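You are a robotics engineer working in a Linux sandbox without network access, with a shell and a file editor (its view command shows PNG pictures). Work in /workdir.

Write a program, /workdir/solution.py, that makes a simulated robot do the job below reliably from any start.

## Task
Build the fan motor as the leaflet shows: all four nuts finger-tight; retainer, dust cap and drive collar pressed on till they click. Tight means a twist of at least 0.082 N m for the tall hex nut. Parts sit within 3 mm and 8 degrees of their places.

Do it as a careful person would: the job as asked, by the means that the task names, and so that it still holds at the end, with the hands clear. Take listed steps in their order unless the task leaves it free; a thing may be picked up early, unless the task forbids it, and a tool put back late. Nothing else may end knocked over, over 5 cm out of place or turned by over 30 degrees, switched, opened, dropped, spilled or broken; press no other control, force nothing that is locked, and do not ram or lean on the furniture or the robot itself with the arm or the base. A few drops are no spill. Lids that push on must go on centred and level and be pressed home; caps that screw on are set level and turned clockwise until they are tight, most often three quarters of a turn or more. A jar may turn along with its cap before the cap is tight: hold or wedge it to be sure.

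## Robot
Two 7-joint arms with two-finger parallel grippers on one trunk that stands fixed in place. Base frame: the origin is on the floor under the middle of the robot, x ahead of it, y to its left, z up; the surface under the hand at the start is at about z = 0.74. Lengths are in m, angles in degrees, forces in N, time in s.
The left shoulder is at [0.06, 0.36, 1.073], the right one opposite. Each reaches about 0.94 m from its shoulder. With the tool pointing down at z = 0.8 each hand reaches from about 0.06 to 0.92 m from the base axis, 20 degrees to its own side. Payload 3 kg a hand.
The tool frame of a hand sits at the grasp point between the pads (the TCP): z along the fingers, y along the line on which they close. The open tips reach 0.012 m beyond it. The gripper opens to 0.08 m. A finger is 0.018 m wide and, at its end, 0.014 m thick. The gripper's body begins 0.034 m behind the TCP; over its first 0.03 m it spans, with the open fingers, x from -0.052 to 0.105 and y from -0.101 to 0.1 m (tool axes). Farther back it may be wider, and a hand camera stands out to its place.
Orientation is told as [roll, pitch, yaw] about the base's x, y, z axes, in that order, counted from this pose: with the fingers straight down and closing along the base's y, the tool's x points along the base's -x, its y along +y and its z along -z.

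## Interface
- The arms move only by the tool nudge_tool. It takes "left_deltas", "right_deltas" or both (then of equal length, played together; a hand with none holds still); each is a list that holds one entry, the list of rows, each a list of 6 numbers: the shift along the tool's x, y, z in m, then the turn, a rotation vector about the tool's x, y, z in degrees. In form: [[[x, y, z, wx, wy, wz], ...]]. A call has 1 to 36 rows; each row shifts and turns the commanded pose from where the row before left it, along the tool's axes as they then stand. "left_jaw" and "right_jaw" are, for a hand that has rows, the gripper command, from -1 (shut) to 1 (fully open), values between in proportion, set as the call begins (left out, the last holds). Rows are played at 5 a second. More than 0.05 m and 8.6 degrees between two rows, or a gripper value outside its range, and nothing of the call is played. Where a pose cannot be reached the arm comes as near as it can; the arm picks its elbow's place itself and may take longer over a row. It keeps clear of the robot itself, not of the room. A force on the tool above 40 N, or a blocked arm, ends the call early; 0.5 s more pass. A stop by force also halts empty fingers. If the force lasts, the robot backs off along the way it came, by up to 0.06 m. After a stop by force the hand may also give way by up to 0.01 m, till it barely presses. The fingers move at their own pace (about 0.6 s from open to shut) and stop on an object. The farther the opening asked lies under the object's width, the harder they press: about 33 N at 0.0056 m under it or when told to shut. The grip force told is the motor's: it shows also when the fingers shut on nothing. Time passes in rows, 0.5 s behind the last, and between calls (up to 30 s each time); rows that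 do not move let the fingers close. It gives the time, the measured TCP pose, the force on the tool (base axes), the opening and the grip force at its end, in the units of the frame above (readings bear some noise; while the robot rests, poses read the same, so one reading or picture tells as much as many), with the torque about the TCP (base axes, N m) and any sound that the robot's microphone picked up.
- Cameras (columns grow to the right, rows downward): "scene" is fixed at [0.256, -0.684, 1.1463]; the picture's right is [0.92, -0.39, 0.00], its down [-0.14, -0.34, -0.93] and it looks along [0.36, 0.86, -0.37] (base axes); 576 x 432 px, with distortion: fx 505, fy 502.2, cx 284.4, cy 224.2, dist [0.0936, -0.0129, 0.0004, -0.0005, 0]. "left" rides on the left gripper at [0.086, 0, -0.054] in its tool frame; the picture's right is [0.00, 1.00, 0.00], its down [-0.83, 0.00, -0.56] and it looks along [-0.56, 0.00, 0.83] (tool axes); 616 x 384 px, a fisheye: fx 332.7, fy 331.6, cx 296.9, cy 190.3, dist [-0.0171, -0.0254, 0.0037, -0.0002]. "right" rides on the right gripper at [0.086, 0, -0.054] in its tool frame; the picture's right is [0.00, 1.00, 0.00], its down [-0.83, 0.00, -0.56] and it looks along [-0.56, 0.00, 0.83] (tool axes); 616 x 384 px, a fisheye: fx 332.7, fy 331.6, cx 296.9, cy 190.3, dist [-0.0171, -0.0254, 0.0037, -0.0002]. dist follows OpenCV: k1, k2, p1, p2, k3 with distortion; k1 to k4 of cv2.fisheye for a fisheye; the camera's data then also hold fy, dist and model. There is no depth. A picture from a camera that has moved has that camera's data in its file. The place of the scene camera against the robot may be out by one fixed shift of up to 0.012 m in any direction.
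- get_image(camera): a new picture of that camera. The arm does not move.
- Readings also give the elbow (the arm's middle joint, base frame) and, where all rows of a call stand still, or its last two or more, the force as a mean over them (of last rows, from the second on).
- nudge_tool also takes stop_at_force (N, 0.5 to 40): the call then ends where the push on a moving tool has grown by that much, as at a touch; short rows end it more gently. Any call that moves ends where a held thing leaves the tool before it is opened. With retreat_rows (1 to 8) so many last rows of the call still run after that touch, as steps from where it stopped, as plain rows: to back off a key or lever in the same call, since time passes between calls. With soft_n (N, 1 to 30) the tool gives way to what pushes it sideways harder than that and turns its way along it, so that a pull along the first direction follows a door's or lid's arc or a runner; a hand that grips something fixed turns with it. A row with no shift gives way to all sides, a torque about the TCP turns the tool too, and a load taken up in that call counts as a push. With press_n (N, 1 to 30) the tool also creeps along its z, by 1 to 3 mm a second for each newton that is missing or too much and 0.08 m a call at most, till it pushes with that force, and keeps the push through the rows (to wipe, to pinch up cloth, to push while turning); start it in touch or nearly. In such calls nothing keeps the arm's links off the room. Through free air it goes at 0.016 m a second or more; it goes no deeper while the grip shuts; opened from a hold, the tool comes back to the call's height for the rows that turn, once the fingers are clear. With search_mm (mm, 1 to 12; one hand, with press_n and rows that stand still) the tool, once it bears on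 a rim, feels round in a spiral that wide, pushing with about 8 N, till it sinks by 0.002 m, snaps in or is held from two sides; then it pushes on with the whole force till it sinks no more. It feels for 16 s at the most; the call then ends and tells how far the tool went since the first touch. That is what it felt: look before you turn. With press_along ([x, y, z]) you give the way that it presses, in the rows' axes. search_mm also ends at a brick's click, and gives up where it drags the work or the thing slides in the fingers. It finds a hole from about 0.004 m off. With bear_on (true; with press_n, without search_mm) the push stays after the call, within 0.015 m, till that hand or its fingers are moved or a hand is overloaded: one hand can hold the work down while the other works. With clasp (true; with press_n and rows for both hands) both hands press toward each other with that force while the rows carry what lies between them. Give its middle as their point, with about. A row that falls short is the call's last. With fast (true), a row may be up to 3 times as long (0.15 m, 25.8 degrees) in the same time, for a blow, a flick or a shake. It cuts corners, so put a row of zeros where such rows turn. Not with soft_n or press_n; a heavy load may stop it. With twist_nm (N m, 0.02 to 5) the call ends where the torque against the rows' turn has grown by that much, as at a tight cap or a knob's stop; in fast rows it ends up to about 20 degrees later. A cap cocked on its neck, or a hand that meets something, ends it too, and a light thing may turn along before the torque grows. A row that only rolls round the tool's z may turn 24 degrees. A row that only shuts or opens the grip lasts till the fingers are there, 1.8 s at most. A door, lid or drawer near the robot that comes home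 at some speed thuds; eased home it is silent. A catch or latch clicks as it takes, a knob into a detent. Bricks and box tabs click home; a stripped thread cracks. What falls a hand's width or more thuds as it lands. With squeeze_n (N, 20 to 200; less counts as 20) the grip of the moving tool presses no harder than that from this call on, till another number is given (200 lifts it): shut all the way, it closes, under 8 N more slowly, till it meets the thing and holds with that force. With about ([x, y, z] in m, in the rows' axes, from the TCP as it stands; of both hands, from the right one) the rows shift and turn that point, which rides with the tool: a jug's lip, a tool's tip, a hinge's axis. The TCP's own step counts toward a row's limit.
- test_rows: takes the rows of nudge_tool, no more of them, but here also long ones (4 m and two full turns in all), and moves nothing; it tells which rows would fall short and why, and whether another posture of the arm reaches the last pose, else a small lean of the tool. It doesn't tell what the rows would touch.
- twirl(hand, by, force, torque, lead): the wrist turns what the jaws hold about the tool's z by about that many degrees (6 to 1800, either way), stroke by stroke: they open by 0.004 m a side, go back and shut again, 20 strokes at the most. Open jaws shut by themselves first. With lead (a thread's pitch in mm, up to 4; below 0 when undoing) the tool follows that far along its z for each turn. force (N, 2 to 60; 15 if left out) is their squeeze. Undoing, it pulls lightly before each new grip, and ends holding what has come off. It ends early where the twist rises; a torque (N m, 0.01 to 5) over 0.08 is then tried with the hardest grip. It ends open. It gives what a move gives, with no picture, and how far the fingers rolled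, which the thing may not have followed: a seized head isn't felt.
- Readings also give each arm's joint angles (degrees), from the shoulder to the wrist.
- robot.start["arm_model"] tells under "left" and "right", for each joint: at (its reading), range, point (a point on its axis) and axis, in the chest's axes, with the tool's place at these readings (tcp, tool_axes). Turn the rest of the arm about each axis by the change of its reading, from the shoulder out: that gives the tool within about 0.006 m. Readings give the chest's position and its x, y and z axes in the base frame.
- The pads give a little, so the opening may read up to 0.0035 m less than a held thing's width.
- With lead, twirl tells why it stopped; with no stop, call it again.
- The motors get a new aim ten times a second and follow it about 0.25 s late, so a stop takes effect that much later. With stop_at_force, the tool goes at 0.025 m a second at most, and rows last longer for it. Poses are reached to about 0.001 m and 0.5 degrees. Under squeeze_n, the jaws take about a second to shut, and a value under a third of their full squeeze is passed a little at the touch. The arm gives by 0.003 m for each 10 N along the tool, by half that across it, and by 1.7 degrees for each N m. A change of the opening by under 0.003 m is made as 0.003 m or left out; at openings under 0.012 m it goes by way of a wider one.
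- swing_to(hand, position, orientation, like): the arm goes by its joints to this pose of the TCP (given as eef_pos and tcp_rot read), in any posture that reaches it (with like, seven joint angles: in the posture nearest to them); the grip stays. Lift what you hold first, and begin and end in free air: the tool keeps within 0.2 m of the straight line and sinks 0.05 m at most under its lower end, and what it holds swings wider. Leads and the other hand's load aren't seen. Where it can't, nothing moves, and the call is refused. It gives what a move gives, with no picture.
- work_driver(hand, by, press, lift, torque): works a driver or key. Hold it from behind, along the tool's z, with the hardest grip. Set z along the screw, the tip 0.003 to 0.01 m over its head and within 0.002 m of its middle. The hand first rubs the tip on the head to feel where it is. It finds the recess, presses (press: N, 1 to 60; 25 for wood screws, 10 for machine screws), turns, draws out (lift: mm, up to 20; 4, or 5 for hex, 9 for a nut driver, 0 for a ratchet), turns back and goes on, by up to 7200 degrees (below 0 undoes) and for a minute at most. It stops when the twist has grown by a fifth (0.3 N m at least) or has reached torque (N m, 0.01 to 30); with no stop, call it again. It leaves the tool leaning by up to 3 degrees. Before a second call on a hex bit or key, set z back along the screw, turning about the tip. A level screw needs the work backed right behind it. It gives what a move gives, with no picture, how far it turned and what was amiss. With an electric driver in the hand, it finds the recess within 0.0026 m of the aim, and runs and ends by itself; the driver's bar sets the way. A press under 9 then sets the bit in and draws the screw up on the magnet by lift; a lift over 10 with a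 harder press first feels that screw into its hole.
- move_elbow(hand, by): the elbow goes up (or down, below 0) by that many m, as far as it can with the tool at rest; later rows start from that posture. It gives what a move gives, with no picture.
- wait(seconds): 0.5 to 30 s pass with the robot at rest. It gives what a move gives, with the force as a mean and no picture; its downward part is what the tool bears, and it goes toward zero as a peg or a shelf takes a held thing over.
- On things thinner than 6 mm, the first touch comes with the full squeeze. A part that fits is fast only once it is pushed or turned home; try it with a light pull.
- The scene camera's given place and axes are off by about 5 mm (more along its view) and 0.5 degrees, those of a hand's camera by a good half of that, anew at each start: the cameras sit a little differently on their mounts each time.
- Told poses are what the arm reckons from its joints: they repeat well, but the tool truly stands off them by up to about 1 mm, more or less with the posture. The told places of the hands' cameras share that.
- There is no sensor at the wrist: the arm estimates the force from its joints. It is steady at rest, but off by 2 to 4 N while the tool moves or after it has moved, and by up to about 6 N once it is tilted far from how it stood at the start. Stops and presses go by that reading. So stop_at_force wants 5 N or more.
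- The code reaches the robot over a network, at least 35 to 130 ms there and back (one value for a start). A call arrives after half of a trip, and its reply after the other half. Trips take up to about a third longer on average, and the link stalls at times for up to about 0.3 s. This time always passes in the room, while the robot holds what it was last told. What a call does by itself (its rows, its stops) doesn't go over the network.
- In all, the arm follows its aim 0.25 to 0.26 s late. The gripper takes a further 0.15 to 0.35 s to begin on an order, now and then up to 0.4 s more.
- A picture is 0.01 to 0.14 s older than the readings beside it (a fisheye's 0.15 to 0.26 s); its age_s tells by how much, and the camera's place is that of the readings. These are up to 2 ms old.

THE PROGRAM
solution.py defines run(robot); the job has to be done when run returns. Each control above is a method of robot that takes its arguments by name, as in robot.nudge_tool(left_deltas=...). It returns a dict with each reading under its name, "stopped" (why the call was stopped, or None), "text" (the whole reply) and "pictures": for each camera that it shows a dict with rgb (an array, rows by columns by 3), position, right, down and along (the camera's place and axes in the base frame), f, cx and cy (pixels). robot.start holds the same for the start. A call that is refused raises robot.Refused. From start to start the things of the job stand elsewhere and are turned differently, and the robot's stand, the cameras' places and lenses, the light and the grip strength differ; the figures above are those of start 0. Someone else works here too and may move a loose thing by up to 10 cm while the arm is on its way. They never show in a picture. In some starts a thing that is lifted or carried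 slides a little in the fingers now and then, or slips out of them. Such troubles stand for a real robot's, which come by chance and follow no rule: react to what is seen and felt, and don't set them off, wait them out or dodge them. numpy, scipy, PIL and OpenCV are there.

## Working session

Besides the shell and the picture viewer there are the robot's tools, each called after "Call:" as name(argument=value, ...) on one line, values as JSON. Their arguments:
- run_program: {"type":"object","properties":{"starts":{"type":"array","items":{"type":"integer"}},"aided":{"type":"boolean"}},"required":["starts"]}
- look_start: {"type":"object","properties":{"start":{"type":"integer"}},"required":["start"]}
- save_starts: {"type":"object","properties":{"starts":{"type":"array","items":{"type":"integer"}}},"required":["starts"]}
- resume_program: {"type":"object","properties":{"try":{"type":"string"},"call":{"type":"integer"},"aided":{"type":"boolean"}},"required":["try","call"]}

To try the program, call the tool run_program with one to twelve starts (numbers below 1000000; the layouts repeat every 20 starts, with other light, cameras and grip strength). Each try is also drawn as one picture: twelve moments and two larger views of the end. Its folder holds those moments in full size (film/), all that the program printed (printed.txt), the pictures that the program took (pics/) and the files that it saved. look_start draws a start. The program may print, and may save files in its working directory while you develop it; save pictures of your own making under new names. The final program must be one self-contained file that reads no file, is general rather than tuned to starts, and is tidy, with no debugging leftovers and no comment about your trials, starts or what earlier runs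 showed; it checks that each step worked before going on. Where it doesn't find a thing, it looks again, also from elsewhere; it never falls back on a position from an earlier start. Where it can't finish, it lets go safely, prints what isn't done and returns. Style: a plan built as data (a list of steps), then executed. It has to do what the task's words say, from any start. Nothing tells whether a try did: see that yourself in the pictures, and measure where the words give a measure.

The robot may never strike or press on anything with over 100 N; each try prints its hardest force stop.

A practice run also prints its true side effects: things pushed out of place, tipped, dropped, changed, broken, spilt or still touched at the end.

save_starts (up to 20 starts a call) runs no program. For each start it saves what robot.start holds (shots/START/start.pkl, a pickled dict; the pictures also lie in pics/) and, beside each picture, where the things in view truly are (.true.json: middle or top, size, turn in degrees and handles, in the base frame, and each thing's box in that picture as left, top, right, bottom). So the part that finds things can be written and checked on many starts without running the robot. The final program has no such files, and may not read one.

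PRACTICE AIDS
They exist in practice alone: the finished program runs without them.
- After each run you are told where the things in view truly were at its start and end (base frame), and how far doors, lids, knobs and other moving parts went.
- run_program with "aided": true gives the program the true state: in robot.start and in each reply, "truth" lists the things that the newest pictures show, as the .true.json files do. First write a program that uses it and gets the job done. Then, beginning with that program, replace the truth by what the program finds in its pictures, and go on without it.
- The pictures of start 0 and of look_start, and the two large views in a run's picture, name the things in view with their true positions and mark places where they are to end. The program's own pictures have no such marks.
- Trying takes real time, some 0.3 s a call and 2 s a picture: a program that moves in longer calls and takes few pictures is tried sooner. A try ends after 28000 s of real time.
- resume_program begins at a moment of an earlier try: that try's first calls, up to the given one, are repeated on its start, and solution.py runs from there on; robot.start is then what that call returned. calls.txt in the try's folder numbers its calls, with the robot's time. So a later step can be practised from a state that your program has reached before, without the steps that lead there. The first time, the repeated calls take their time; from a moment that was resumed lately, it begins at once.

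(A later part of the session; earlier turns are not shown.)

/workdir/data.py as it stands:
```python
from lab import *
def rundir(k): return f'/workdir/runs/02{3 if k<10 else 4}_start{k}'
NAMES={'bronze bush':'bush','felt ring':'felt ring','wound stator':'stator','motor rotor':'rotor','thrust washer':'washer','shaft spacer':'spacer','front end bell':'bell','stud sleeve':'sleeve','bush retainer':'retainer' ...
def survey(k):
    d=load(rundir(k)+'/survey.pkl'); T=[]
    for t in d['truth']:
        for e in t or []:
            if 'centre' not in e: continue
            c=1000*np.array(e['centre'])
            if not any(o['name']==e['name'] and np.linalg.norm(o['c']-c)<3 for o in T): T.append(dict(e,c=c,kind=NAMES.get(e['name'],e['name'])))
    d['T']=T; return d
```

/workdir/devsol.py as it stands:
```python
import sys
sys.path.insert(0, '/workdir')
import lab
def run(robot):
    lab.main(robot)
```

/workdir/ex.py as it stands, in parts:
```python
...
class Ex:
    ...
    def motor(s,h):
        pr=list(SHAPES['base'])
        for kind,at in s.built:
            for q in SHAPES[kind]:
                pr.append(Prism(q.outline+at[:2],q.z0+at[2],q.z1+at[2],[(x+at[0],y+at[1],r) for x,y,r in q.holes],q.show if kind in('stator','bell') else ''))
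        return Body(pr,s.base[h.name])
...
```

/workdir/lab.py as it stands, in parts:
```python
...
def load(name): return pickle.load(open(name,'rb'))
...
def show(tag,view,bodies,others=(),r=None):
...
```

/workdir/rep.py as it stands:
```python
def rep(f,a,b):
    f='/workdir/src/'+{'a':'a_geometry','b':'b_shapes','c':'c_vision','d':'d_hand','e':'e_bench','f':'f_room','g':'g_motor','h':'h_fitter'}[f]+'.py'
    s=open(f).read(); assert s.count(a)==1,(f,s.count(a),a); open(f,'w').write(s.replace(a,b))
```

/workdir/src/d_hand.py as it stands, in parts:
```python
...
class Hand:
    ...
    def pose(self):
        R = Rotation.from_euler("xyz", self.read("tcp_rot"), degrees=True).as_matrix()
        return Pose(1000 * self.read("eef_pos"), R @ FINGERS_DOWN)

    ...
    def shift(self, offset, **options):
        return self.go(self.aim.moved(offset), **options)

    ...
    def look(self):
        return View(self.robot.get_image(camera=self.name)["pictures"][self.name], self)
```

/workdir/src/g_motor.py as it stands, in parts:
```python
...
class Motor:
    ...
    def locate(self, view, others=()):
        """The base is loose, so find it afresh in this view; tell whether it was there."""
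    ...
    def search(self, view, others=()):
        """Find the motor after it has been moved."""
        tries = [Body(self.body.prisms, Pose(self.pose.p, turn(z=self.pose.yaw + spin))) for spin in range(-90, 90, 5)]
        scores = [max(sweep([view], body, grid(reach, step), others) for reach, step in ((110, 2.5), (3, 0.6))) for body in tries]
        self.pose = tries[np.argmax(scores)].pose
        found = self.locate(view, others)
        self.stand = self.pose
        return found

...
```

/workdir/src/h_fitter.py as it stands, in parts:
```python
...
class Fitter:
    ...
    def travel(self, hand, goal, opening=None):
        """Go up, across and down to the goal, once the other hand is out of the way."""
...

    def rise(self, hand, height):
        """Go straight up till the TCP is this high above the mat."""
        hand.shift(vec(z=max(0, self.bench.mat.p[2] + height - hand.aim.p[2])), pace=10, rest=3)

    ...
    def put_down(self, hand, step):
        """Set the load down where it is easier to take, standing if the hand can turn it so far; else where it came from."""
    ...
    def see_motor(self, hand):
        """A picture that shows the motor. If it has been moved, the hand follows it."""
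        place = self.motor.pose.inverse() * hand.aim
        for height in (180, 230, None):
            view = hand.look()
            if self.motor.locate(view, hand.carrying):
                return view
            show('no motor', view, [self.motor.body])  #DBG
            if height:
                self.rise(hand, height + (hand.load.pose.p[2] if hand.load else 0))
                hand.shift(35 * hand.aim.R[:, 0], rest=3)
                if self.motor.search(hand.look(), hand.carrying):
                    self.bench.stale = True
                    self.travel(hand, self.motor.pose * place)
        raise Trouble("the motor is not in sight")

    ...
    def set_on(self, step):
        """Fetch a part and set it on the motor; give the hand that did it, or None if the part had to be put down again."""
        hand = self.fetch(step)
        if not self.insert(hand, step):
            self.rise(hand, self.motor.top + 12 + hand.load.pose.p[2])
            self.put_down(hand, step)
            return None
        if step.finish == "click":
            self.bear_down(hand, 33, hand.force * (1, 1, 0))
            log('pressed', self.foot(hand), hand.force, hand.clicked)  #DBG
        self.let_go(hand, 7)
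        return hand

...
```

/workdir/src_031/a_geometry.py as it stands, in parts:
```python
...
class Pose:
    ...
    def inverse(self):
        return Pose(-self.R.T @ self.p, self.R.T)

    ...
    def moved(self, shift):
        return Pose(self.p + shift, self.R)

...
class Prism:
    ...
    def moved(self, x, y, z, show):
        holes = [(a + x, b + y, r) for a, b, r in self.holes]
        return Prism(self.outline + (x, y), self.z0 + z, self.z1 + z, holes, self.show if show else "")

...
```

```bash
cd /workdir && python3 - <<'EOF'
from rep import rep
rep('h','''        place = self.motor.pose.inverse() * hand.aim
        for height in (180, 230, None):
            view = hand.look()
            if self.motor.locate(view, hand.carrying):
                return view
            show('no motor', view, [self.motor.body])  #DBG
            if height:
                self.rise(hand, height + (hand.load.pose.p[2] if hand.load else 0))
                hand.shift(35 * hand.aim.R[:, 0], rest=3)
                if self.motor.search(hand.look(), hand.carrying):
                    self.bench.stale = True
                    self.travel(hand, self.motor.pose * place)
        raise''','''        last, place = self.motor.pose, self.motor.pose.inverse() * hand.aim
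        place.p[2] = max(place.p[2], self.clear_height(hand))
        for back in (20, 80, None):
            view = hand.look()
            if self.motor.locate(view, hand.carrying):
                return view
            show('no motor', view, [self.motor.body])  #DBG
            if back:
                self.motor.pose = last
                self.travel(hand, (last * place).moved(back * hand.aim.R[:, 0] + 90 * UP))
                self.bench.stale |= self.motor.search(hand.look(), hand.carrying)
                self.travel(hand, self.motor.pose * place)
        raise''')
rep('h','''    def rise(self, hand, height):''','''    def clear_height(self, hand):
        """How high above the mat the TCP has to be for the hand and its load to clear the motor."""
        return self.motor.top + 12 + (hand.load.pose.p[2] if hand.load else TIP)

    def rise(self, hand, height):''')
rep('h','''            self.rise(hand, self.motor.top + 12 + hand.load.pose.p[2])
            self.put_down(hand, step)''','''            self.rise(hand, self.clear_height(hand))
            self.put_down(hand, step)''')
rep('h','''                    self.rise(hand, self.motor.top + 12 + hand.load.pose.p[2])''','''                    self.rise(hand, self.clear_height(hand))''')
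rep('g','''        """Find the motor after it has been moved."""
        tries''','''        """Find the motor after it has been moved; tell whether it was found."""
        last = self.pose
        tries''')
rep('g','''        self.stand = self.pose
        return found''','''        self.pose = self.stand = self.pose if found else last
        return found''')
EOF
grep -n "^peck\|^STEP\|^shaft\|^lowered\|CHOICE" runs/031_start29/log.txt | sed -n '/STEP rotor/,/STEP washer/p' | cut -c1-110; for s in 27 29 31 34 35 37 38 39; do echo == $s; grep "^peck\|^STEP\|^shaft\|^lowered\|^find" runs/031_start$s/log.txt | awk '/STEP nut/{n=1} /STEP bush/&&n{p=1} /STEP felt/{p=0} p' | cut -c1-90; done
```

```text
268:STEP rotor 252 439.1 03:57:51
270:CHOICE rotor [611.68 294.71 776.18] 0 left [0. 0.] True 0.0
299:peck 28.5 [0 0] [-0.63 -0.   -4.09] [ 1.1  0.6 -2.8]
304:peck 21.3 [0 0] [ 0.97 -0.04  1.7 ] [-1.3 -0.4 10.2]
309:peck 21.3 [0.7 0. ] [ 1.08 -0.18  1.6 ] [-1.2 -0.9  8.3]
315:peck 21.3 [-0.7  0. ] [ 0.11 -0.77  1.71] [1.  2.6 7.1]
319:peck 21.3 [0.  0.7] [0.57 0.12 1.5 ] [-0.7  1.4  8.8]
324:peck 21.3 [ 0.  -0.7] [ 0.47 -0.52  1.2 ] [-0.3  2.6  7.9]
328:peck 21.3 [1.3 0. ] [1.5  0.03 1.  ] [-0.5  1.1  5.5]
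332:peck 21.3 [0.92 0.92] [1.53 0.75 1.61] [-0.5  0.4  7.8]
336:peck 21.3 [0.  1.3] [0.73 0.85 1.51] [-1.6  0.1  9.9]
341:peck 21.3 [-0.92  0.92] [-0.54  0.74  1.5 ] [-0.6 -0.8  9.1]
345:peck 21.3 [-1.3  0. ] [-1.13 -0.04  1.2 ] [0.3 1.8 9.1]
351:peck 21.3 [-0.92 -0.92] [-0.19 -1.06  1.4 ] [-2.2  2.2  8.6]
357:peck 21.3 [-0.  -1.3] [ 0.8  -1.13  1.01] [-1.   2.4  8.6]
361:peck 21.3 [ 0.92 -0.92] [ 1.44 -0.88  0.7 ] [0.  1.5 6.8]
373:CHOICE rotor [521.85 159.64 776.17] 0 left [0. 0.] True 0.0
378:CHOICE rotor [517.41 159.94 776.17] 0 left [0. 0.] True 0.0
408:peck 28.5 [0 0] [-0.47  0.24 -3.81] [ 1.9  0.5 -2. ]
413:peck 21.3 [0 0] [ 0.23 -0.15 -4.21] [ 1.4  1.4 -0.5]
418:peck 18.6 [0 0] [-0.17  0.15 -4.41] [ 2.1  1.4 -1. ]
421:lowered [ 0.13 -0.08  0.29] [ 1.5  0.2 -0.3] True
426:shaft 0.76 [ -0.71  -0.32 111.1 ]
428:STEP washer 378 635.1 04:07:06
== 27
STEP bush 1197 1941.0 05:07:36
shaft 0.95 [  0.26   0.05 111.1 ]
peck 111.1 [0 0] [ 0.65  0.24 -4.21] [ 2.  -0.1  0.8]
peck 69.5 [0 0] [ 0.18 -0.66  0.4 ] [-1.4  2.4  9.6]
peck 69.5 [0.7 0. ] [ 0.72 -0.09  0.5 ] [-1.8  3.1 10.3]
peck 69.5 [-0.7  0. ] [-0.38  0.38 -3.5 ] [2.  0.7 3.4]
lowered [-0.38  0.38  0.3 ] [1.2 1.8 6.3] False
find bush [0.91, 0.91] [-0.08  0.06 65.21] -6.9
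== 29
STEP bush 1833 2996.3 05:53:00
shaft 0.9 [ -1.08   0.04 111.1 ]
peck 111.1 [0 0] [-0.45 -0.35 -4.01] [-0.4  0.5 -1.6]
peck 69.5 [0 0] [ 0.21 -0.12  0.68] [-1.8  0.3  9.6]
peck 69.5 [0.7 0. ] [1.   0.07 0.98] [-4.5  1.8  9.6]
peck 69.5 [-0.7  0. ] [-0.64  0.07 -2.92] [-0.2  0.   2.3]
lowered [-0.6   0.03  0.88] [-1.7  0.4  7. ] False
find bush [0.84, 0.84] [-0.05  0.02 64.59] -3.6
== 31
STEP bush 1168 1929.0 05:02:39
shaft 0.9 [ -0.01   0.44 111.1 ]
peck 111.1 [0 0] [ 0.18 -0.15 -4.02] [-0.1 -0.8 -1.3]
peck 69.5 [0 0] [-0.37  0.33 -3.32] [-0.3 -0.8  1.4]
lowered [-0.27  0.37  0.48] [-1.3 -1.9  6.1] False
find bush [0.8, 0.8] [-0.08  0.11 65.34] -3.1
== 34
STEP bush 1379 2158.4 05:07:54
shaft 0.79 [  0.13   0.15 111.1 ]
peck 111.1 [0 0] [ 0.3  -0.18 -3.93] [ 1.7 -1.5  0.1]
peck 69.5 [0 0] [ 0.11  0.5  -3.73] [ 0.7 -0.2 -0.4]
lowered [ 0.11  0.47 -0.03] [ 0.7 -0.2  2.2] False
find bush [0.76, 0.76] [-0.11  0.12 65.93] 0.2
== 35
STEP bush 1168 1876.5 05:04:57
find bush [0.42, 0.42] [ 0.07  0.06 65.9 ] 0.4
shaft 0.86 [ -0.    -0.09 111.1 ]
peck 111.1 [0 0] [ 0.33  0.04 -3.73] [-1.4  1.2  2.7]
peck 69.5 [0 0] [ 0.28 -0.15 -0.13] [-4.8  3.6 11. ]
peck 69.5 [0.7 0. ] [ 0.88 -0.09  0.18] [-5.4  3.3 12.9]
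peck 69.5 [-0.7  0. ] [-0.55  0.26 -4.02] [-0.5  0.3  3.1]
lowered [-0.45  0.26 -0.22] [-0.8  0.7  5.5] False
find bush [0.88, 0.88] [-0.13  0.01 65.26] 0.7
== 37
STEP bush 1119 1805.3 05:03:34
shaft 0.91 [ -0.94  -0.81 111.1 ]
peck 111.1 [0 0] [-0.01 -0.2  -3.75] [ 0.5  0.8 -0.5]
peck 69.5 [0 0] [ 0.47 -0.02  0.54] [-2.8  2.2 10.3]
peck 69.5 [0.7 0. ] [ 0.69 -0.2   0.74] [-4.8  1.1 13.8]
peck 69.5 [-0.7  0. ] [-0.72  0.03 -3.06] [-0.3 -0.3  2.9]
lowered [-0.47 -0.04  0.64] [-1.4  0.4  6.6] False
find bush [0.92, 0.92] [ 0.02 -0.24 65.24] -7.4
== 38
STEP bush 1267 2024.1 05:04:19
shaft 0.82 [ -0.43   0.18 111.1 ]
peck 111.1 [0 0] [ 0.55 -0.21 -3.32] [-0.5  1.2  1.4]
peck 69.5 [0 0] [-0.02 -0.3  -0.62] [-2.9 -2.1  8.7]
peck 69.5 [0.7 0. ] [0.82 0.56 0.18] [-1.9 -1.4  8.2]
peck 69.5 [-0.7  0. ] [-0.33  0.78 -0.02] [-1.9 -3.3  9.2]
peck 69.5 [0.  0.7] [ 0.1   0.81 -0.02] [-1.6 -1.4  5.5]
peck 69.5 [ 0.  -0.7] [-0.03 -0.64 -3.72] [0.3 0.7 0.2]
lowered [-0.03 -0.64  0.08] [-0.7 -0.6  4.6] False
find bush [0.79, 0.79] [-0.02 -0.42 65.17] -4.2
== 39
STEP bush 1963 3070.9 05:23:14
shaft 0.94 [ -0.59   0.14 111.1 ]
peck 111.1 [0 0] [ 0.38  0.2  -3.4 ] [-2.2  0.3 -4.6]
peck 69.5 [0 0] [ 0.06 -0.06 -3.19] [0.7 0.8 0.6]
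lowered [ 0.16 -0.05  0.61] [-0.4  1.6  5.1] False
find bush [0.82, 0.82] [-0.14  0.08 65.66] -4.9
```

```bash
cd /workdir && time timeout 560 python3 t14.py 2>&1 | cut -c1-260
```

```text
0 54s sleeve/0 l; nut/0 l
1 50s nut/0 l; cap/0 r; collar/0 r
2 55s bush/0 r; retainer/0 l; rotor/100 l!; rotor/100 l; sleeve/0 r; felt ring/28 r
3 83s stator/0 l; rotor/0 l; spacer/90 l; sleeve/0 l; sleeve/0 r; sleeve/0 r; sleeve/0 l; nut/0 l; nut/0 r; nut/0 r; nut/0 r; felt ring/0 l; collar/0 l
4 60s bush/0 l; spacer/0 l; sleeve/0 l; sleeve/0 r; nut/0 r; nut/90 r; collar/38 r
5 60s nut/0 l; nut/0 l; collar/0 r
6 53s retainer/0 l
7 58s 
8 56s bush/0 r; spacer/0 l; nut/0 r
9 58s nut/0 r; nut/0 r; cap/19 r
10 48s bush/0 l
11 54s nut/0 l; nut/90 l
12 50s bush/0 l; felt ring/37 r
13 50s 
14 55s sleeve/0 l; nut/0 r; nut/0 r; bush/90 r!; bush/90 r
15 64s sleeve/0 l; nut/0 r
16 52s 
17 53s nut/90 l; collar/0 l
18 51s spacer/0 l; sleeve/0 l; sleeve/90 l; nut/90 r
real	9m20.013s
user	0m0.556s
sys	0m0.071s
```

```bash
cd /workdir && cp devsol.py solution.py && ls resume.txt 2>/dev/null; python3 -c "import lab"
```

```text
(no output)
```

Call:
run_program(starts=[42,43,48,52,58,59,40,41,44,45,46,54])

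```text
start 42: the program ran to its end; ended at 2606 s after 1578 calls; force stops 0; side effects: none; picture: runs/033_start42/film.png
truly, at the start (base frame, m): bronze bush middle [0.789, -0.034, 0.755], turned -96.0 degrees; felt ring middle [0.514, 0.035, 0.752], turned -98.0 degrees; bronze bush middle [0.597, -0.133, 0.755], turned 33.0 degrees; felt ring middle [0.568, -0.447, 0.749], turned -73.0 degrees; wound stator middle [0.8, -0.211, 0.765], turned 140.0 degrees; motor rotor middle [0.889, 0.072, 0.753], turned 85.0 degrees; thrust washer middle [0.547, 0.25, 0.757], turned -90.0 degrees; shaft spacer middle [0.693, 0.335, 0.755], turned -144.0 degrees; front end bell middle [0.677, -0.2, 0.762], turned -90.0 degrees; stud sleeve middle [0.795, -0.089, 0.757], turned -52.0 degrees; stud sleeve middle [0.805, -0.281, 0.757], turned -158.0 degrees; stud sleeve middle [0.729, -0.247, 0.757], turned 16.0 degrees; stud sleeve middle [0.763, -0.409, 0.757], turned 12.0 degrees; bush retainer middle [0.756, 0.013, 0.753], turned -131.0 degrees; tall hex nut middle [0.657, -0.427, 0.754], turned -109.0 degrees; tall hex nut middle [0.57, -0.345, 0.754], turned 31.0 degrees
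truly, at the end (base frame, m): bronze bush middle [0.691, -0.052, 0.821], turned -97.0 degrees; wound stator middle [0.691, -0.052, 0.781], turned 179.0 degrees; motor rotor middle [0.691, -0.052, 0.806], turned 132.0 degrees; thrust washer middle [0.691, -0.052, 0.792], turned -92.0 degrees; shaft spacer middle [0.691, -0.052, 0.801], turned -146.0 degrees; front end bell middle [0.691, -0.052, 0.815], turned -92.0 degrees; stud sleeve middle [0.714, -0.03, 0.799], turned -46.0 degrees; stud sleeve middle [0.713, -0.075, 0.799], turned -159.0 degrees; stud sleeve middle [0.667, -0.074, 0.799], turned 17.0 degrees; stud sleeve middle [0.669, -0.028, 0.799], turned 11.0 degrees; tall hex nut middle [0.668, -0.029, 0.82], turned -128.0 degrees; tall hex nut middle [0.713, -0.076, 0.82], turned -11.0 degrees; tall hex nut middle [0.667, -0.075, 0.82], turned -157.0 degrees; tall hex nut middle [0.714, -0.03, 0.82], turned 25.0 degrees; dust cap middle [0.691, -0.052, 0.825], turned 45.0 degrees; drive collar middle [0.691, -0.052, 0.836], turned 74.0 degrees
The motor is built.

start 43: the program ran to its end; ended at 2522 s after 1612 calls; force stops 0; side effects: none; picture: runs/033_start43/film.png
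truly, at the start (base frame, m): bronze bush middle [0.531, 0.345, 0.755], turned -117.0 degrees; felt ring middle [0.782, 0.357, 0.752], turned -28.0 degrees; bronze bush middle [0.624, 0.33, 0.755], turned -102.0 degrees; felt ring middle [0.699, -0.105, 0.752], turned -1.0 degrees; wound stator middle [0.806, 0.232, 0.765], turned -155.0 degrees; motor rotor middle [0.801, 0.098, 0.801], turned 44.0 degrees; thrust washer middle [0.547, 0.45, 0.757], turned -90.0 degrees; shaft spacer middle [0.462, 0.437, 0.746], turned -95.0 degrees; front end bell middle [0.677, 0.0, 0.762], turned -90.0 degrees; stud sleeve middle [0.841, 0.169, 0.749], turned -65.0 degrees; stud sleeve middle [0.754, 0.116, 0.757], turned 31.0 degrees; stud sleeve middle [0.799, -0.022, 0.757], turned 122.0 degrees; stud sleeve middle [0.609, -0.215, 0.757], turned -136.0 degrees; bush retainer middle [0.709, 0.338, 0.753], turned 166.0 degrees; tall hex nut middle [0.584, -0.118, 0.754], turned -31.0 degrees; tall hex nut middle [0.841, -0.058, 0.746], turned 37.0 degrees
truly, at the end (base frame, m): wound stator middle [0.685, 0.151, 0.781], turned 179.0 degrees; motor rotor middle [0.685, 0.151, 0.806], turned 44.0 degrees; shaft spacer middle [0.684, 0.151, 0.801], turned -71.0 degrees; front end bell middle [0.685, 0.151, 0.815], turned -92.0 degrees; stud sleeve middle [0.662, 0.128, 0.799], turned -86.0 degrees; stud sleeve middle [0.709, 0.173, 0.799], turned 30.0 degrees; stud sleeve middle [0.707, 0.127, 0.799], turned 119.0 degrees; stud sleeve middle [0.663, 0.174, 0.799], turned -138.0 degrees; tall hex nut middle [0.662, 0.128, 0.82], turned 32.0 degrees; tall hex nut middle [0.663, 0.174, 0.82], turned -8.0 degrees; tall hex nut middle [0.709, 0.173, 0.82], turned -95.0 degrees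; tall hex nut middle [0.708, 0.127, 0.82], turned -8.0 degrees; dust cap middle [0.685, 0.151, 0.825], turned -128.0 degrees; drive collar middle [0.685, 0.151, 0.836], turned 75.0 degrees; purple plug middle [0.743, 0.641, 0.746], turned 90.0 degrees; red plug middle [0.743, 0.683, 0.746], turned 90.0 degrees
The motor is built.

start 48: the program ran to its end; ended at 2057 s after 1316 calls; force stops 0; side effects: none; picture: runs/033_start48/film.png
truly, at the start (base frame, m): bronze bush middle [0.527, 0.014, 0.755], turned -179.0 degrees; felt ring middle [0.567, 0.347, 0.752], turned -105.0 degrees; bronze bush middle [0.574, -0.3, 0.755], turned -146.0 degrees; felt ring middle [0.381, 0.095, 0.752], turned -61.0 degrees; wound stator middle [0.505, 0.15, 0.765], turned -165.0 degrees; motor rotor middle [0.684, 0.248, 0.801], turned 8.0 degrees; thrust washer middle [0.447, 0.35, 0.757], turned -90.0 degrees; shaft spacer middle [0.368, 0.336, 0.747], turned -1.0 degrees; front end bell middle [0.577, -0.1, 0.762], turned -90.0 degrees; stud sleeve middle [0.709, -0.107, 0.757], turned -152.0 degrees; stud sleeve middle [0.691, -0.007, 0.757], turned -133.0 degrees; stud sleeve middle [0.66, -0.248, 0.757], turned -21.0 degrees; stud sleeve middle [0.678, 0.066, 0.757], turned -20.0 degrees; bush retainer middle [0.43, 0.411, 0.753], turned -153.0 degrees; tall hex nut middle [0.496, -0.255, 0.754], turned 128.0 degrees; tall hex nut middle [0.454, -0.339, 0.754], turned 180.0 degrees
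truly, at the end (base frame, m): wound stator middle [0.584, 0.048, 0.781], turned 177.0 degrees; motor rotor middle [0.584, 0.048, 0.806], turned 6.0 degrees; thrust washer middle [0.585, 0.048, 0.792], turned -95.0 degrees; shaft spacer middle [0.585, 0.048, 0.801], turned -3.0 degrees; front end bell middle [0.584, 0.048, 0.815], turned -93.0 degrees; stud sleeve middle [0.606, 0.024, 0.799], turned -157.0 degrees; stud sleeve middle [0.561, 0.026, 0.799], turned -136.0 degrees; stud sleeve middle [0.563, 0.072, 0.799], turned -55.0 degrees; tall hex nut middle [0.607, 0.023, 0.82], turned -71.0 degrees; tall hex nut middle [0.563, 0.072, 0.82], turned -83.0 degrees; tall hex nut middle [0.561, 0.026, 0.82], turned -153.0 degrees; tall hex nut middle [0.609, 0.069, 0.82], turned -37.0 degrees; dust cap middle [0.584, 0.048, 0.825], turned 47.0 degrees; drive collar middle [0.584, 0.048, 0.836], turned 61.0 degrees; purple plug middle [0.643, 0.541, 0.746], turned 90.0 degrees; red plug middle [0.643, 0.583, 0.746], turned 90.0 degrees
The motor is built.

start 52: the program ran to its end; ended at 2298 s after 1443 calls; force stops 0; side effects: none; picture: runs/033_start52/film.png
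truly, at the start (base frame, m): bronze bush middle [0.44, 0.219, 0.755], turned -179.0 degrees; felt ring middle [0.461, 0.128, 0.752], turned 6.0 degrees; bronze bush middle [0.608, 0.029, 0.755], turned -106.0 degrees; felt ring middle [0.323, -0.157, 0.75], turned 66.0 degrees; wound stator middle [0.602, 0.269, 0.765], turned -112.0 degrees; motor rotor middle [0.496, 0.304, 0.801], turned 150.0 degrees; thrust washer middle [0.397, 0.3, 0.757], turned -90.0 degrees; shaft spacer middle [0.375, 0.261, 0.755], turned 57.0 degrees; front end bell middle [0.527, -0.15, 0.762], turned -90.0 degrees; stud sleeve middle [0.425, -0.024, 0.757], turned -156.0 degrees; stud sleeve middle [0.458, -0.087, 0.757], turned -38.0 degrees; stud sleeve middle [0.65, -0.048, 0.757], turned -165.0 degrees; stud sleeve middle [0.454, -0.202, 0.757], turned 8.0 degrees; bush retainer middle [0.631, 0.077, 0.753], turned 70.0 degrees; tall hex nut middle [0.457, 0.077, 0.754], turned -47.0 degrees; tall hex nut middle [0.529, -0.384, 0.754], turned 65.0 degrees
truly, at the end (base frame, m): bronze bush middle [0.537, -0.004, 0.821], turned 168.0 degrees; felt ring middle [0.537, -0.004, 0.822], turned 42.0 degrees; wound stator middle [0.537, -0.005, 0.781], turned 83.0 degrees; motor rotor middle [0.537, -0.004, 0.806], turned 141.0 degrees; thrust washer middle [0.537, -0.004, 0.792], turned -155.0 degrees; shaft spacer middle [0.537, -0.004, 0.801], turned 48.0 degrees; front end bell middle [0.537, -0.004, 0.815], turned -97.0 degrees; stud sleeve middle [0.562, 0.016, 0.799], turned -163.0 degrees; stud sleeve middle [0.512, -0.025, 0.799], turned -44.0 degrees; stud sleeve middle [0.557, -0.03, 0.799], turned 178.0 degrees; stud sleeve middle [0.517, 0.021, 0.799], turned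 2.0 degrees; tall hex nut middle [0.563, 0.016, 0.82], turned -162.0 degrees; tall hex nut middle [0.558, -0.03, 0.82], turned -137.0 degrees; tall hex nut middle [0.512, -0.024, 0.82], turned 19.0 degrees; tall hex nut middle [0.517, 0.021, 0.82], turned -74.0 degrees; dust cap middle [0.537, -0.004, 0.825], turned -32.0 degrees
The motor is built.

start 58: the program ran to its end; ended at 2501 s after 1555 calls; force stops 0; side effects: none; picture: runs/033_start58/film.png
truly, at the start (base frame, m): bronze bush middle [0.632, 0.073, 0.755], turned -100.0 degrees; felt ring middle [0.563, 0.472, 0.752], turned -40.0 degrees; bronze bush middle [0.346, 0.3, 0.755], turned -73.0 degrees; felt ring middle [0.572, -0.08, 0.752], turned 28.0 degrees; wound stator middle [0.56, 0.264, 0.765], turned 77.0 degrees; motor rotor middle [0.434, 0.093, 0.801], turned -9.0 degrees; thrust washer middle [0.397, 0.45, 0.757], turned -90.0 degrees; shaft spacer middle [0.487, 0.55, 0.747], turned -138.0 degrees; front end bell middle [0.527, 0.0, 0.762], turned -90.0 degrees; stud sleeve middle [0.315, -0.136, 0.746], turned -90.0 degrees; stud sleeve middle [0.63, -0.186, 0.757], turned 165.0 degrees; stud sleeve middle [0.586, 0.119, 0.757], turned -29.0 degrees; stud sleeve middle [0.417, -0.108, 0.757], turned -142.0 degrees; bush retainer middle [0.449, 0.366, 0.753], turned -12.0 degrees; tall hex nut middle [0.486, -0.254, 0.746], turned -5.0 degrees; tall hex nut middle [0.4, -0.06, 0.754], turned 105.0 degrees
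truly, at the end (base frame, m): wound stator middle [0.54, 0.143, 0.781], turned 173.0 degrees; motor rotor middle [0.539, 0.143, 0.806], turned -19.0 degrees; thrust washer middle [0.539, 0.143, 0.792], turned -99.0 degrees; shaft spacer middle [0.539, 0.143, 0.801], turned -149.0 degrees; front end bell middle [0.539, 0.143, 0.815], turned -97.0 degrees; stud sleeve middle [0.52, 0.168, 0.799], turned -120.0 degrees; stud sleeve middle [0.559, 0.117, 0.799], turned 155.0 degrees; stud sleeve middle [0.514, 0.123, 0.799], turned 90.0 degrees; tall hex nut middle [0.52, 0.169, 0.82], turned 170.0 degrees; tall hex nut middle [0.514, 0.123, 0.82], turned 141.0 degrees; tall hex nut middle [0.565, 0.163, 0.82], turned 22.0 degrees; tall hex nut middle [0.56, 0.117, 0.82], turned 168.0 degrees; dust cap middle [0.539, 0.143, 0.825], turned 159.0 degrees; drive collar middle [0.539, 0.143, 0.836], turned 158.0 degrees; purple plug middle [0.593, 0.641, 0.746], turned 90.0 degrees; red plug middle [0.593, 0.683, 0.746], turned 90.0 degrees
The motor is built.

start 59: the program ran to its end; ended at 1082 s after 676 calls; force stops 0; side effects: none; picture: runs/033_start59/film.png
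truly, at the start (base frame, m): bronze bush middle [0.571, 0.089, 0.755], turned -145.0 degrees; felt ring middle [0.711, 0.35, 0.752], turned 82.0 degrees; bronze bush middle [0.535, 0.249, 0.755], turned -95.0 degrees; felt ring middle [0.423, 0.208, 0.751], turned -119.0 degrees; wound stator middle [0.441, 0.131, 0.765], turned -21.0 degrees; motor rotor middle [0.463, 0.515, 0.801], turned -43.0 degrees; thrust washer middle [0.497, 0.45, 0.757], turned -90.0 degrees; shaft spacer middle [0.657, 0.391, 0.755], turned 18.0 degrees; front end bell middle [0.627, 0.0, 0.762], turned -90.0 degrees; stud sleeve middle [0.465, 0.023, 0.757], turned -113.0 degrees; stud sleeve middle [0.663, -0.188, 0.757], turned 129.0 degrees; stud sleeve middle [0.767, 0.089, 0.757], turned -54.0 degrees; stud sleeve middle [0.56, -0.143, 0.757], turned 135.0 degrees; bush retainer middle [0.455, 0.342, 0.753], turned -51.0 degrees; tall hex nut middle [0.791, -0.033, 0.746], turned -62.0 degrees; tall hex nut middle [0.714, 0.169, 0.754], turned 155.0 degrees
truly, at the end (base frame, m): bronze bush middle [0.535, 0.249, 0.755], turned -95.0 degrees; felt ring middle [0.423, 0.208, 0.751], turned -119.0 degrees; wound stator middle [0.637, 0.148, 0.781], turned 0.0 degrees; motor rotor middle [0.638, 0.148, 0.806], turned -46.0 degrees; thrust washer middle [0.638, 0.148, 0.792], turned -91.0 degrees; shaft spacer middle [0.657, 0.391, 0.755], turned 18.0 degrees; front end bell middle [0.627, 0.0, 0.762], turned -90.0 degrees; stud sleeve middle [0.465, 0.023, 0.757], turned -113.0 degrees; stud sleeve middle [0.663, -0.188, 0.757], turned 129.0 degrees; stud sleeve middle [0.767, 0.089, 0.757], turned -54.0 degrees; stud sleeve middle [0.56, -0.143, 0.757], turned 135.0 degrees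; tall hex nut middle [0.791, -0.033, 0.746], turned -62.0 degrees; tall hex nut middle [0.714, 0.169, 0.754], turned 155.0 degrees; tall hex nut middle [0.52, -0.126, 0.754], turned -180.0 degrees; tall hex nut middle [0.677, -0.065, 0.754], turned 73.0 degrees; dust cap middle [0.458, -0.232, 0.753], turned 43.0 degrees
Stopped: no spacer could be taken. Not done: spacer, sleeve, sleeve, sleeve, sleeve, bell, nut, nut, nut, nut, bush, felt ring, cap, collar.

start 40: the program ran to its end; ended at 2261 s after 1402 calls; force stops 0; side effects: none; picture: runs/033_start40/film.png
truly, at the start (base frame, m): bronze bush middle [0.531, 0.106, 0.755], turned -109.0 degrees; felt ring middle [0.57, 0.469, 0.752], turned 71.0 degrees; bronze bush middle [0.652, -0.132, 0.755], turned -32.0 degrees; felt ring middle [0.536, 0.0, 0.752], turned -35.0 degrees; wound stator middle [0.479, 0.18, 0.765], turned 153.0 degrees; motor rotor middle [0.742, 0.182, 0.801], turned 45.0 degrees; thrust washer middle [0.497, 0.4, 0.757], turned -90.0 degrees; shaft spacer middle [0.642, 0.199, 0.755], turned -176.0 degrees; front end bell middle [0.627, -0.05, 0.762], turned -90.0 degrees; stud sleeve middle [0.673, 0.007, 0.757], turned -103.0 degrees; stud sleeve middle [0.428, 0.006, 0.757], turned -77.0 degrees; stud sleeve middle [0.567, -0.216, 0.757], turned 98.0 degrees; stud sleeve middle [0.702, 0.105, 0.757], turned -39.0 degrees; bush retainer middle [0.585, 0.312, 0.753], turned 135.0 degrees; tall hex nut middle [0.599, -0.249, 0.754], turned -146.0 degrees; tall hex nut middle [0.533, -0.19, 0.754], turned 160.0 degrees
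truly, at the end (base frame, m): wound stator middle [0.636, 0.097, 0.781], turned 179.0 degrees; motor rotor middle [0.636, 0.097, 0.806], turned 43.0 degrees; shaft spacer middle [0.637, 0.097, 0.801], turned 132.0 degrees; front end bell middle [0.636, 0.097, 0.815], turned -91.0 degrees; stud sleeve middle [0.659, 0.074, 0.799], turned -71.0 degrees; stud sleeve middle [0.614, 0.121, 0.799], turned 99.0 degrees; stud sleeve middle [0.613, 0.075, 0.799], turned -40.0 degrees; tall hex nut middle [0.614, 0.121, 0.82], turned -4.0 degrees; tall hex nut middle [0.613, 0.075, 0.82], turned -157.0 degrees; tall hex nut middle [0.659, 0.074, 0.82], turned 51.0 degrees; tall hex nut middle [0.66, 0.12, 0.82], turned 24.0 degrees; dust cap middle [0.636, 0.097, 0.825], turned -107.0 degrees; drive collar middle [0.636, 0.097, 0.836], turned 150.0 degrees; purple plug middle [0.693, 0.591, 0.746], turned 90.0 degrees; red plug middle [0.693, 0.633, 0.746], turned 90.0 degrees; white plug middle [0.693, 0.675, 0.746], turned 90.0 degrees
The motor is built.

start 41: the program ran to its end; ended at 2533 s after 1661 calls; force stops 0; side effects: none; picture: runs/033_start41/film.png
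truly, at the start (base frame, m): bronze bush middle [0.404, -0.082, 0.755], turned -1.0 degrees; felt ring middle [0.646, 0.008, 0.752], turned -106.0 degrees; bronze bush middle [0.373, -0.263, 0.755], turned 131.0 degrees; felt ring middle [0.663, -0.165, 0.752], turned -55.0 degrees; wound stator middle [0.636, 0.074, 0.765], turned -176.0 degrees; motor rotor middle [0.488, 0.168, 0.801], turned -170.0 degrees; thrust washer middle [0.397, 0.35, 0.757], turned -90.0 degrees; shaft spacer middle [0.509, 0.364, 0.755], turned 45.0 degrees; front end bell middle [0.527, -0.1, 0.762], turned -90.0 degrees; stud sleeve middle [0.584, 0.195, 0.757], turned -94.0 degrees; stud sleeve middle [0.601, -0.083, 0.757], turned -144.0 degrees; stud sleeve middle [0.367, -0.075, 0.757], turned -118.0 degrees; stud sleeve middle [0.419, 0.0, 0.757], turned -117.0 degrees; bush retainer middle [0.562, 0.349, 0.753], turned -97.0 degrees; tall hex nut middle [0.552, -0.29, 0.754], turned -139.0 degrees; tall hex nut middle [0.49, -0.016, 0.754], turned 3.0 degrees
truly, at the end (base frame, m): bronze bush middle [0.536, 0.045, 0.821], turned 130.0 degrees; felt ring middle [0.538, 0.045, 0.829], turned -49.0 degrees; wound stator middle [0.536, 0.045, 0.781], turned 0.0 degrees; motor rotor middle [0.536, 0.045, 0.806], turned -168.0 degrees; thrust washer middle [0.536, 0.045, 0.792], turned -93.0 degrees; shaft spacer middle [0.536, 0.045, 0.801], turned 45.0 degrees; front end bell middle [0.536, 0.045, 0.815], turned -90.0 degrees; stud sleeve middle [0.514, 0.022, 0.799], turned -95.0 degrees; stud sleeve middle [0.559, 0.022, 0.799], turned -144.0 degrees; stud sleeve middle [0.514, 0.068, 0.799], turned -116.0 degrees; stud sleeve middle [0.559, 0.068, 0.799], turned -166.0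 degrees; tall hex nut middle [0.513, 0.022, 0.82], turned -96.0 degrees; tall hex nut middle [0.559, 0.068, 0.82], turned -39.0 degrees; tall hex nut middle [0.513, 0.068, 0.82], turned -6.0 degrees; tall hex nut middle [0.559, 0.022, 0.82], turned 44.0 degrees; dust cap middle [0.474, 0.06, 0.753], turned -93.0 degrees
Stopped: no felt ring could be taken. Not done: felt ring, cap, collar.

start 44: the program ran to its end; ended at 273 s after 173 calls; force stops 1, the hardest at 40 N; side effects: none; picture: runs/033_start44/film.png
truly, at the start (base frame, m): bronze bush middle [0.715, 0.059, 0.755], turned 165.0 degrees; felt ring middle [0.576, 0.226, 0.752], turned -106.0 degrees; bronze bush middle [0.495, 0.129, 0.755], turned -167.0 degrees; felt ring middle [0.452, -0.001, 0.752], turned 138.0 degrees; wound stator middle [0.488, -0.135, 0.765], turned 1.0 degrees; motor rotor middle [0.772, 0.05, 0.801], turned -29.0 degrees; thrust washer middle [0.497, 0.3, 0.757], turned -90.0 degrees; shaft spacer middle [0.58, 0.032, 0.755], turned -108.0 degrees; front end bell middle [0.627, -0.15, 0.762], turned -90.0 degrees; stud sleeve middle [0.552, 0.166, 0.757], turned -129.0 degrees; stud sleeve middle [0.791, -0.066, 0.749], turned 65.0 degrees; stud sleeve middle [0.621, -0.388, 0.757], turned -142.0 degrees; stud sleeve middle [0.706, -0.016, 0.757], turned -2.0 degrees; bush retainer middle [0.483, 0.082, 0.753], turned -39.0 degrees; tall hex nut middle [0.617, -0.208, 0.754], turned -79.0 degrees; tall hex nut middle [0.76, -0.01, 0.754], turned 18.0 degrees
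truly, at the end (base frame, m): bronze bush middle [0.715, 0.059, 0.755], turned 165.0 degrees; felt ring middle [0.576, 0.226, 0.752], turned -106.0 degrees; bronze bush middle [0.495, 0.129, 0.755], turned -167.0 degrees; felt ring middle [0.452, -0.001, 0.752], turned 138.0 degrees; wound stator middle [0.488, -0.135, 0.765], turned 1.0 degrees; motor rotor middle [0.772, 0.05, 0.801], turned -29.0 degrees; thrust washer middle [0.497, 0.3, 0.757], turned -90.0 degrees; shaft spacer middle [0.58, 0.032, 0.755], turned -108.0 degrees; front end bell middle [0.627, -0.15, 0.762], turned -90.0 degrees; stud sleeve middle [0.552, 0.166, 0.757], turned -129.0 degrees; stud sleeve middle [0.791, -0.066, 0.749], turned 65.0 degrees; stud sleeve middle [0.621, -0.388, 0.757], turned -142.0 degrees; stud sleeve middle [0.706, -0.016, 0.757], turned -2.0 degrees; bush retainer middle [0.483, 0.082, 0.753], turned -39.0 degrees; tall hex nut middle [0.617, -0.208, 0.754], turned -79.0 degrees; tall hex nut middle [0.76, -0.01, 0.754], turned 18.0 degrees
Stopped: the left arm was stopped on its way: stopped in row 5 (left hand): the force on the tool passed its limit at 40 N (the readings are from after the stop); the commanded pose is now the measured one. Not done: bush, felt ring, retainer, stator, rotor, washer, spacer, sleeve, sleeve, sleeve, sleeve, bell, nut, nut, nut, nut, bush, felt ring, cap, collar.

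start 45: the program ran to its end; ended at 2161 s after 1360 calls; force stops 0; side effects: none; picture: runs/033_start45/film.png
truly, at the start (base frame, m): bronze bush middle [0.448, 0.185, 0.755], turned 124.0 degrees; felt ring middle [0.5, 0.14, 0.752], turned 57.0 degrees; bronze bush middle [0.72, 0.036, 0.755], turned -78.0 degrees; felt ring middle [0.496, -0.197, 0.752], turned -117.0 degrees; wound stator middle [0.694, 0.275, 0.765], turned -80.0 degrees; motor rotor middle [0.42, 0.313, 0.793], turned -106.0 degrees; thrust washer middle [0.497, 0.4, 0.757], turned -90.0 degrees; shaft spacer middle [0.502, 0.18, 0.755], turned -36.0 degrees; front end bell middle [0.627, -0.05, 0.762], turned -90.0 degrees; stud sleeve middle [0.543, -0.075, 0.757], turned 103.0 degrees; stud sleeve middle [0.617, -0.277, 0.757], turned 117.0 degrees; stud sleeve middle [0.414, 0.007, 0.749], turned 178.0 degrees; stud sleeve middle [0.605, -0.12, 0.757], turned -162.0 degrees; bush retainer middle [0.558, 0.249, 0.753], turned 81.0 degrees; tall hex nut middle [0.787, 0.063, 0.746], turned 9.0 degrees; tall hex nut middle [0.76, 0.094, 0.754], turned 18.0 degrees
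truly, at the end (base frame, m): bronze bush middle [0.638, 0.097, 0.821], turned 121.0 degrees; felt ring middle [0.638, 0.097, 0.822], turned -119.0 degrees; wound stator middle [0.639, 0.097, 0.781], turned -93.0 degrees; motor rotor middle [0.639, 0.097, 0.806], turned -108.0 degrees; shaft spacer middle [0.639, 0.097, 0.801], turned -40.0 degrees; front end bell middle [0.638, 0.097, 0.815], turned -93.0 degrees; stud sleeve middle [0.662, 0.119, 0.799], turned 99.0 degrees; stud sleeve middle [0.617, 0.121, 0.799], turned 124.0 degrees; stud sleeve middle [0.66, 0.073, 0.799], turned 174.0 degrees; stud sleeve middle [0.615, 0.075, 0.799], turned -166.0 degrees; tall hex nut middle [0.66, 0.073, 0.82], turned -132.0 degrees; tall hex nut middle [0.615, 0.075, 0.82], turned 78.0 degrees; tall hex nut middle [0.663, 0.119, 0.82], turned 20.0 degrees; tall hex nut middle [0.617, 0.121, 0.82], turned -134.0 degrees; dust cap middle [0.638, 0.097, 0.825], turned -133.0 degrees; drive collar middle [0.639, 0.097, 0.836], turned 129.0 degrees
The motor is built.

start 46: the program ran to its end; ended at 3320 s after 2117 calls; force stops 1, the hardest at 42 N; side effects: none; picture: runs/033_start46/film.png
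truly, at the start (base frame, m): bronze bush middle [0.513, 0.043, 0.755], turned 27.0 degrees; felt ring middle [0.573, 0.527, 0.752], turned -46.0 degrees; bronze bush middle [0.541, 0.319, 0.755], turned 79.0 degrees; felt ring middle [0.516, 0.24, 0.752], turned -23.0 degrees; wound stator middle [0.476, 0.373, 0.765], turned -105.0 degrees; motor rotor middle [0.652, 0.459, 0.801], turned -153.0 degrees; thrust washer middle [0.497, 0.45, 0.757], turned -90.0 degrees; shaft spacer middle [0.54, 0.192, 0.755], turned 127.0 degrees; front end bell middle [0.627, 0.0, 0.762], turned -90.0 degrees; stud sleeve middle [0.66, -0.157, 0.757], turned 39.0 degrees; stud sleeve middle [0.593, 0.245, 0.757], turned -170.0 degrees; stud sleeve middle [0.688, 0.061, 0.757], turned 72.0 degrees; stud sleeve middle [0.415, 0.027, 0.749], turned 139.0 degrees; bush retainer middle [0.771, 0.208, 0.753], turned -152.0 degrees; tall hex nut middle [0.481, -0.121, 0.754], turned -14.0 degrees; tall hex nut middle [0.447, -0.1, 0.754], turned 84.0 degrees
truly, at the end (base frame, m): wound stator middle [0.621, 0.156, 0.781], turned -91.0 degrees; motor rotor middle [0.62, 0.156, 0.806], turned -157.0 degrees; thrust washer middle [0.62, 0.156, 0.792], turned -93.0 degrees; shaft spacer middle [0.621, 0.157, 0.801], turned 124.0 degrees; front end bell middle [0.621, 0.157, 0.815], turned -91.0 degrees; stud sleeve middle [0.599, 0.18, 0.799], turned 37.0 degrees; stud sleeve middle [0.644, 0.179, 0.799], turned -129.0 degrees; stud sleeve middle [0.598, 0.134, 0.799], turned 69.0 degrees; stud sleeve middle [0.643, 0.133, 0.799], turned 139.0 degrees; tall hex nut middle [0.598, 0.18, 0.82], turned 113.0 degrees; tall hex nut middle [0.644, 0.133, 0.82], turned -67.0 degrees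; tall hex nut middle [0.644, 0.179, 0.82], turned -154.0 degrees; tall hex nut middle [0.598, 0.134, 0.82], turned -93.0 degrees; dust cap middle [0.621, 0.157, 0.825], turned 148.0 degrees; drive collar middle [0.62, 0.156, 0.836], turned 138.0 degrees; purple plug middle [0.693, 0.641, 0.746], turned 90.0 degrees
The motor is built.

start 54: the program ran to its end; ended at 2275 s after 1456 calls; force stops 0; side effects: none; picture: runs/033_start54/film.png
truly, at the start (base frame, m): bronze bush middle [0.733, 0.295, 0.755], turned -11.0 degrees; felt ring middle [0.513, 0.434, 0.752], turned 104.0 degrees; bronze bush middle [0.793, -0.248, 0.746], turned -84.0 degrees; felt ring middle [0.506, 0.059, 0.752], turned 61.0 degrees; wound stator middle [0.662, 0.195, 0.765], turned -105.0 degrees; motor rotor middle [0.69, 0.365, 0.801], turned -112.0 degrees; thrust washer middle [0.497, 0.35, 0.757], turned -90.0 degrees; shaft spacer middle [0.437, 0.119, 0.755], turned 102.0 degrees; front end bell middle [0.627, -0.1, 0.762], turned -90.0 degrees; stud sleeve middle [0.534, -0.096, 0.757], turned -30.0 degrees; stud sleeve middle [0.438, -0.134, 0.757], turned -87.0 degrees; stud sleeve middle [0.454, -0.321, 0.757], turned 148.0 degrees; stud sleeve middle [0.691, -0.008, 0.757], turned -40.0 degrees; bush retainer middle [0.743, 0.059, 0.753], turned -107.0 degrees; tall hex nut middle [0.695, -0.063, 0.754], turned 36.0 degrees; tall hex nut middle [0.742, -0.305, 0.754], turned -70.0 degrees
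truly, at the end (base frame, m): wound stator middle [0.639, 0.055, 0.781], turned -96.0 degrees; motor rotor middle [0.638, 0.055, 0.806], turned -115.0 degrees; shaft spacer middle [0.638, 0.055, 0.801], turned 99.0 degrees; front end bell middle [0.639, 0.055, 0.815], turned -96.0 degrees; stud sleeve middle [0.614, 0.035, 0.799], turned -33.0 degrees; stud sleeve middle [0.659, 0.03, 0.799], turned -93.0 degrees; stud sleeve middle [0.619, 0.081, 0.799], turned 145.0 degrees; stud sleeve middle [0.664, 0.076, 0.799], turned -44.0 degrees; tall hex nut middle [0.664, 0.076, 0.82], turned -44.0 degrees; tall hex nut middle [0.618, 0.08, 0.82], turned 46.0 degrees; tall hex nut middle [0.659, 0.03, 0.82], turned 103.0 degrees; tall hex nut middle [0.614, 0.035, 0.82], turned -162.0 degrees; dust cap middle [0.639, 0.055, 0.825], turned 51.0 degrees; drive collar middle [0.638, 0.055, 0.836], turned 5.0 degrees; purple plug middle [0.693, 0.541, 0.746], turned 90.0 degrees; red plug middle [0.693, 0.583, 0.746], turned 90.0 degrees
The motor is built.
```

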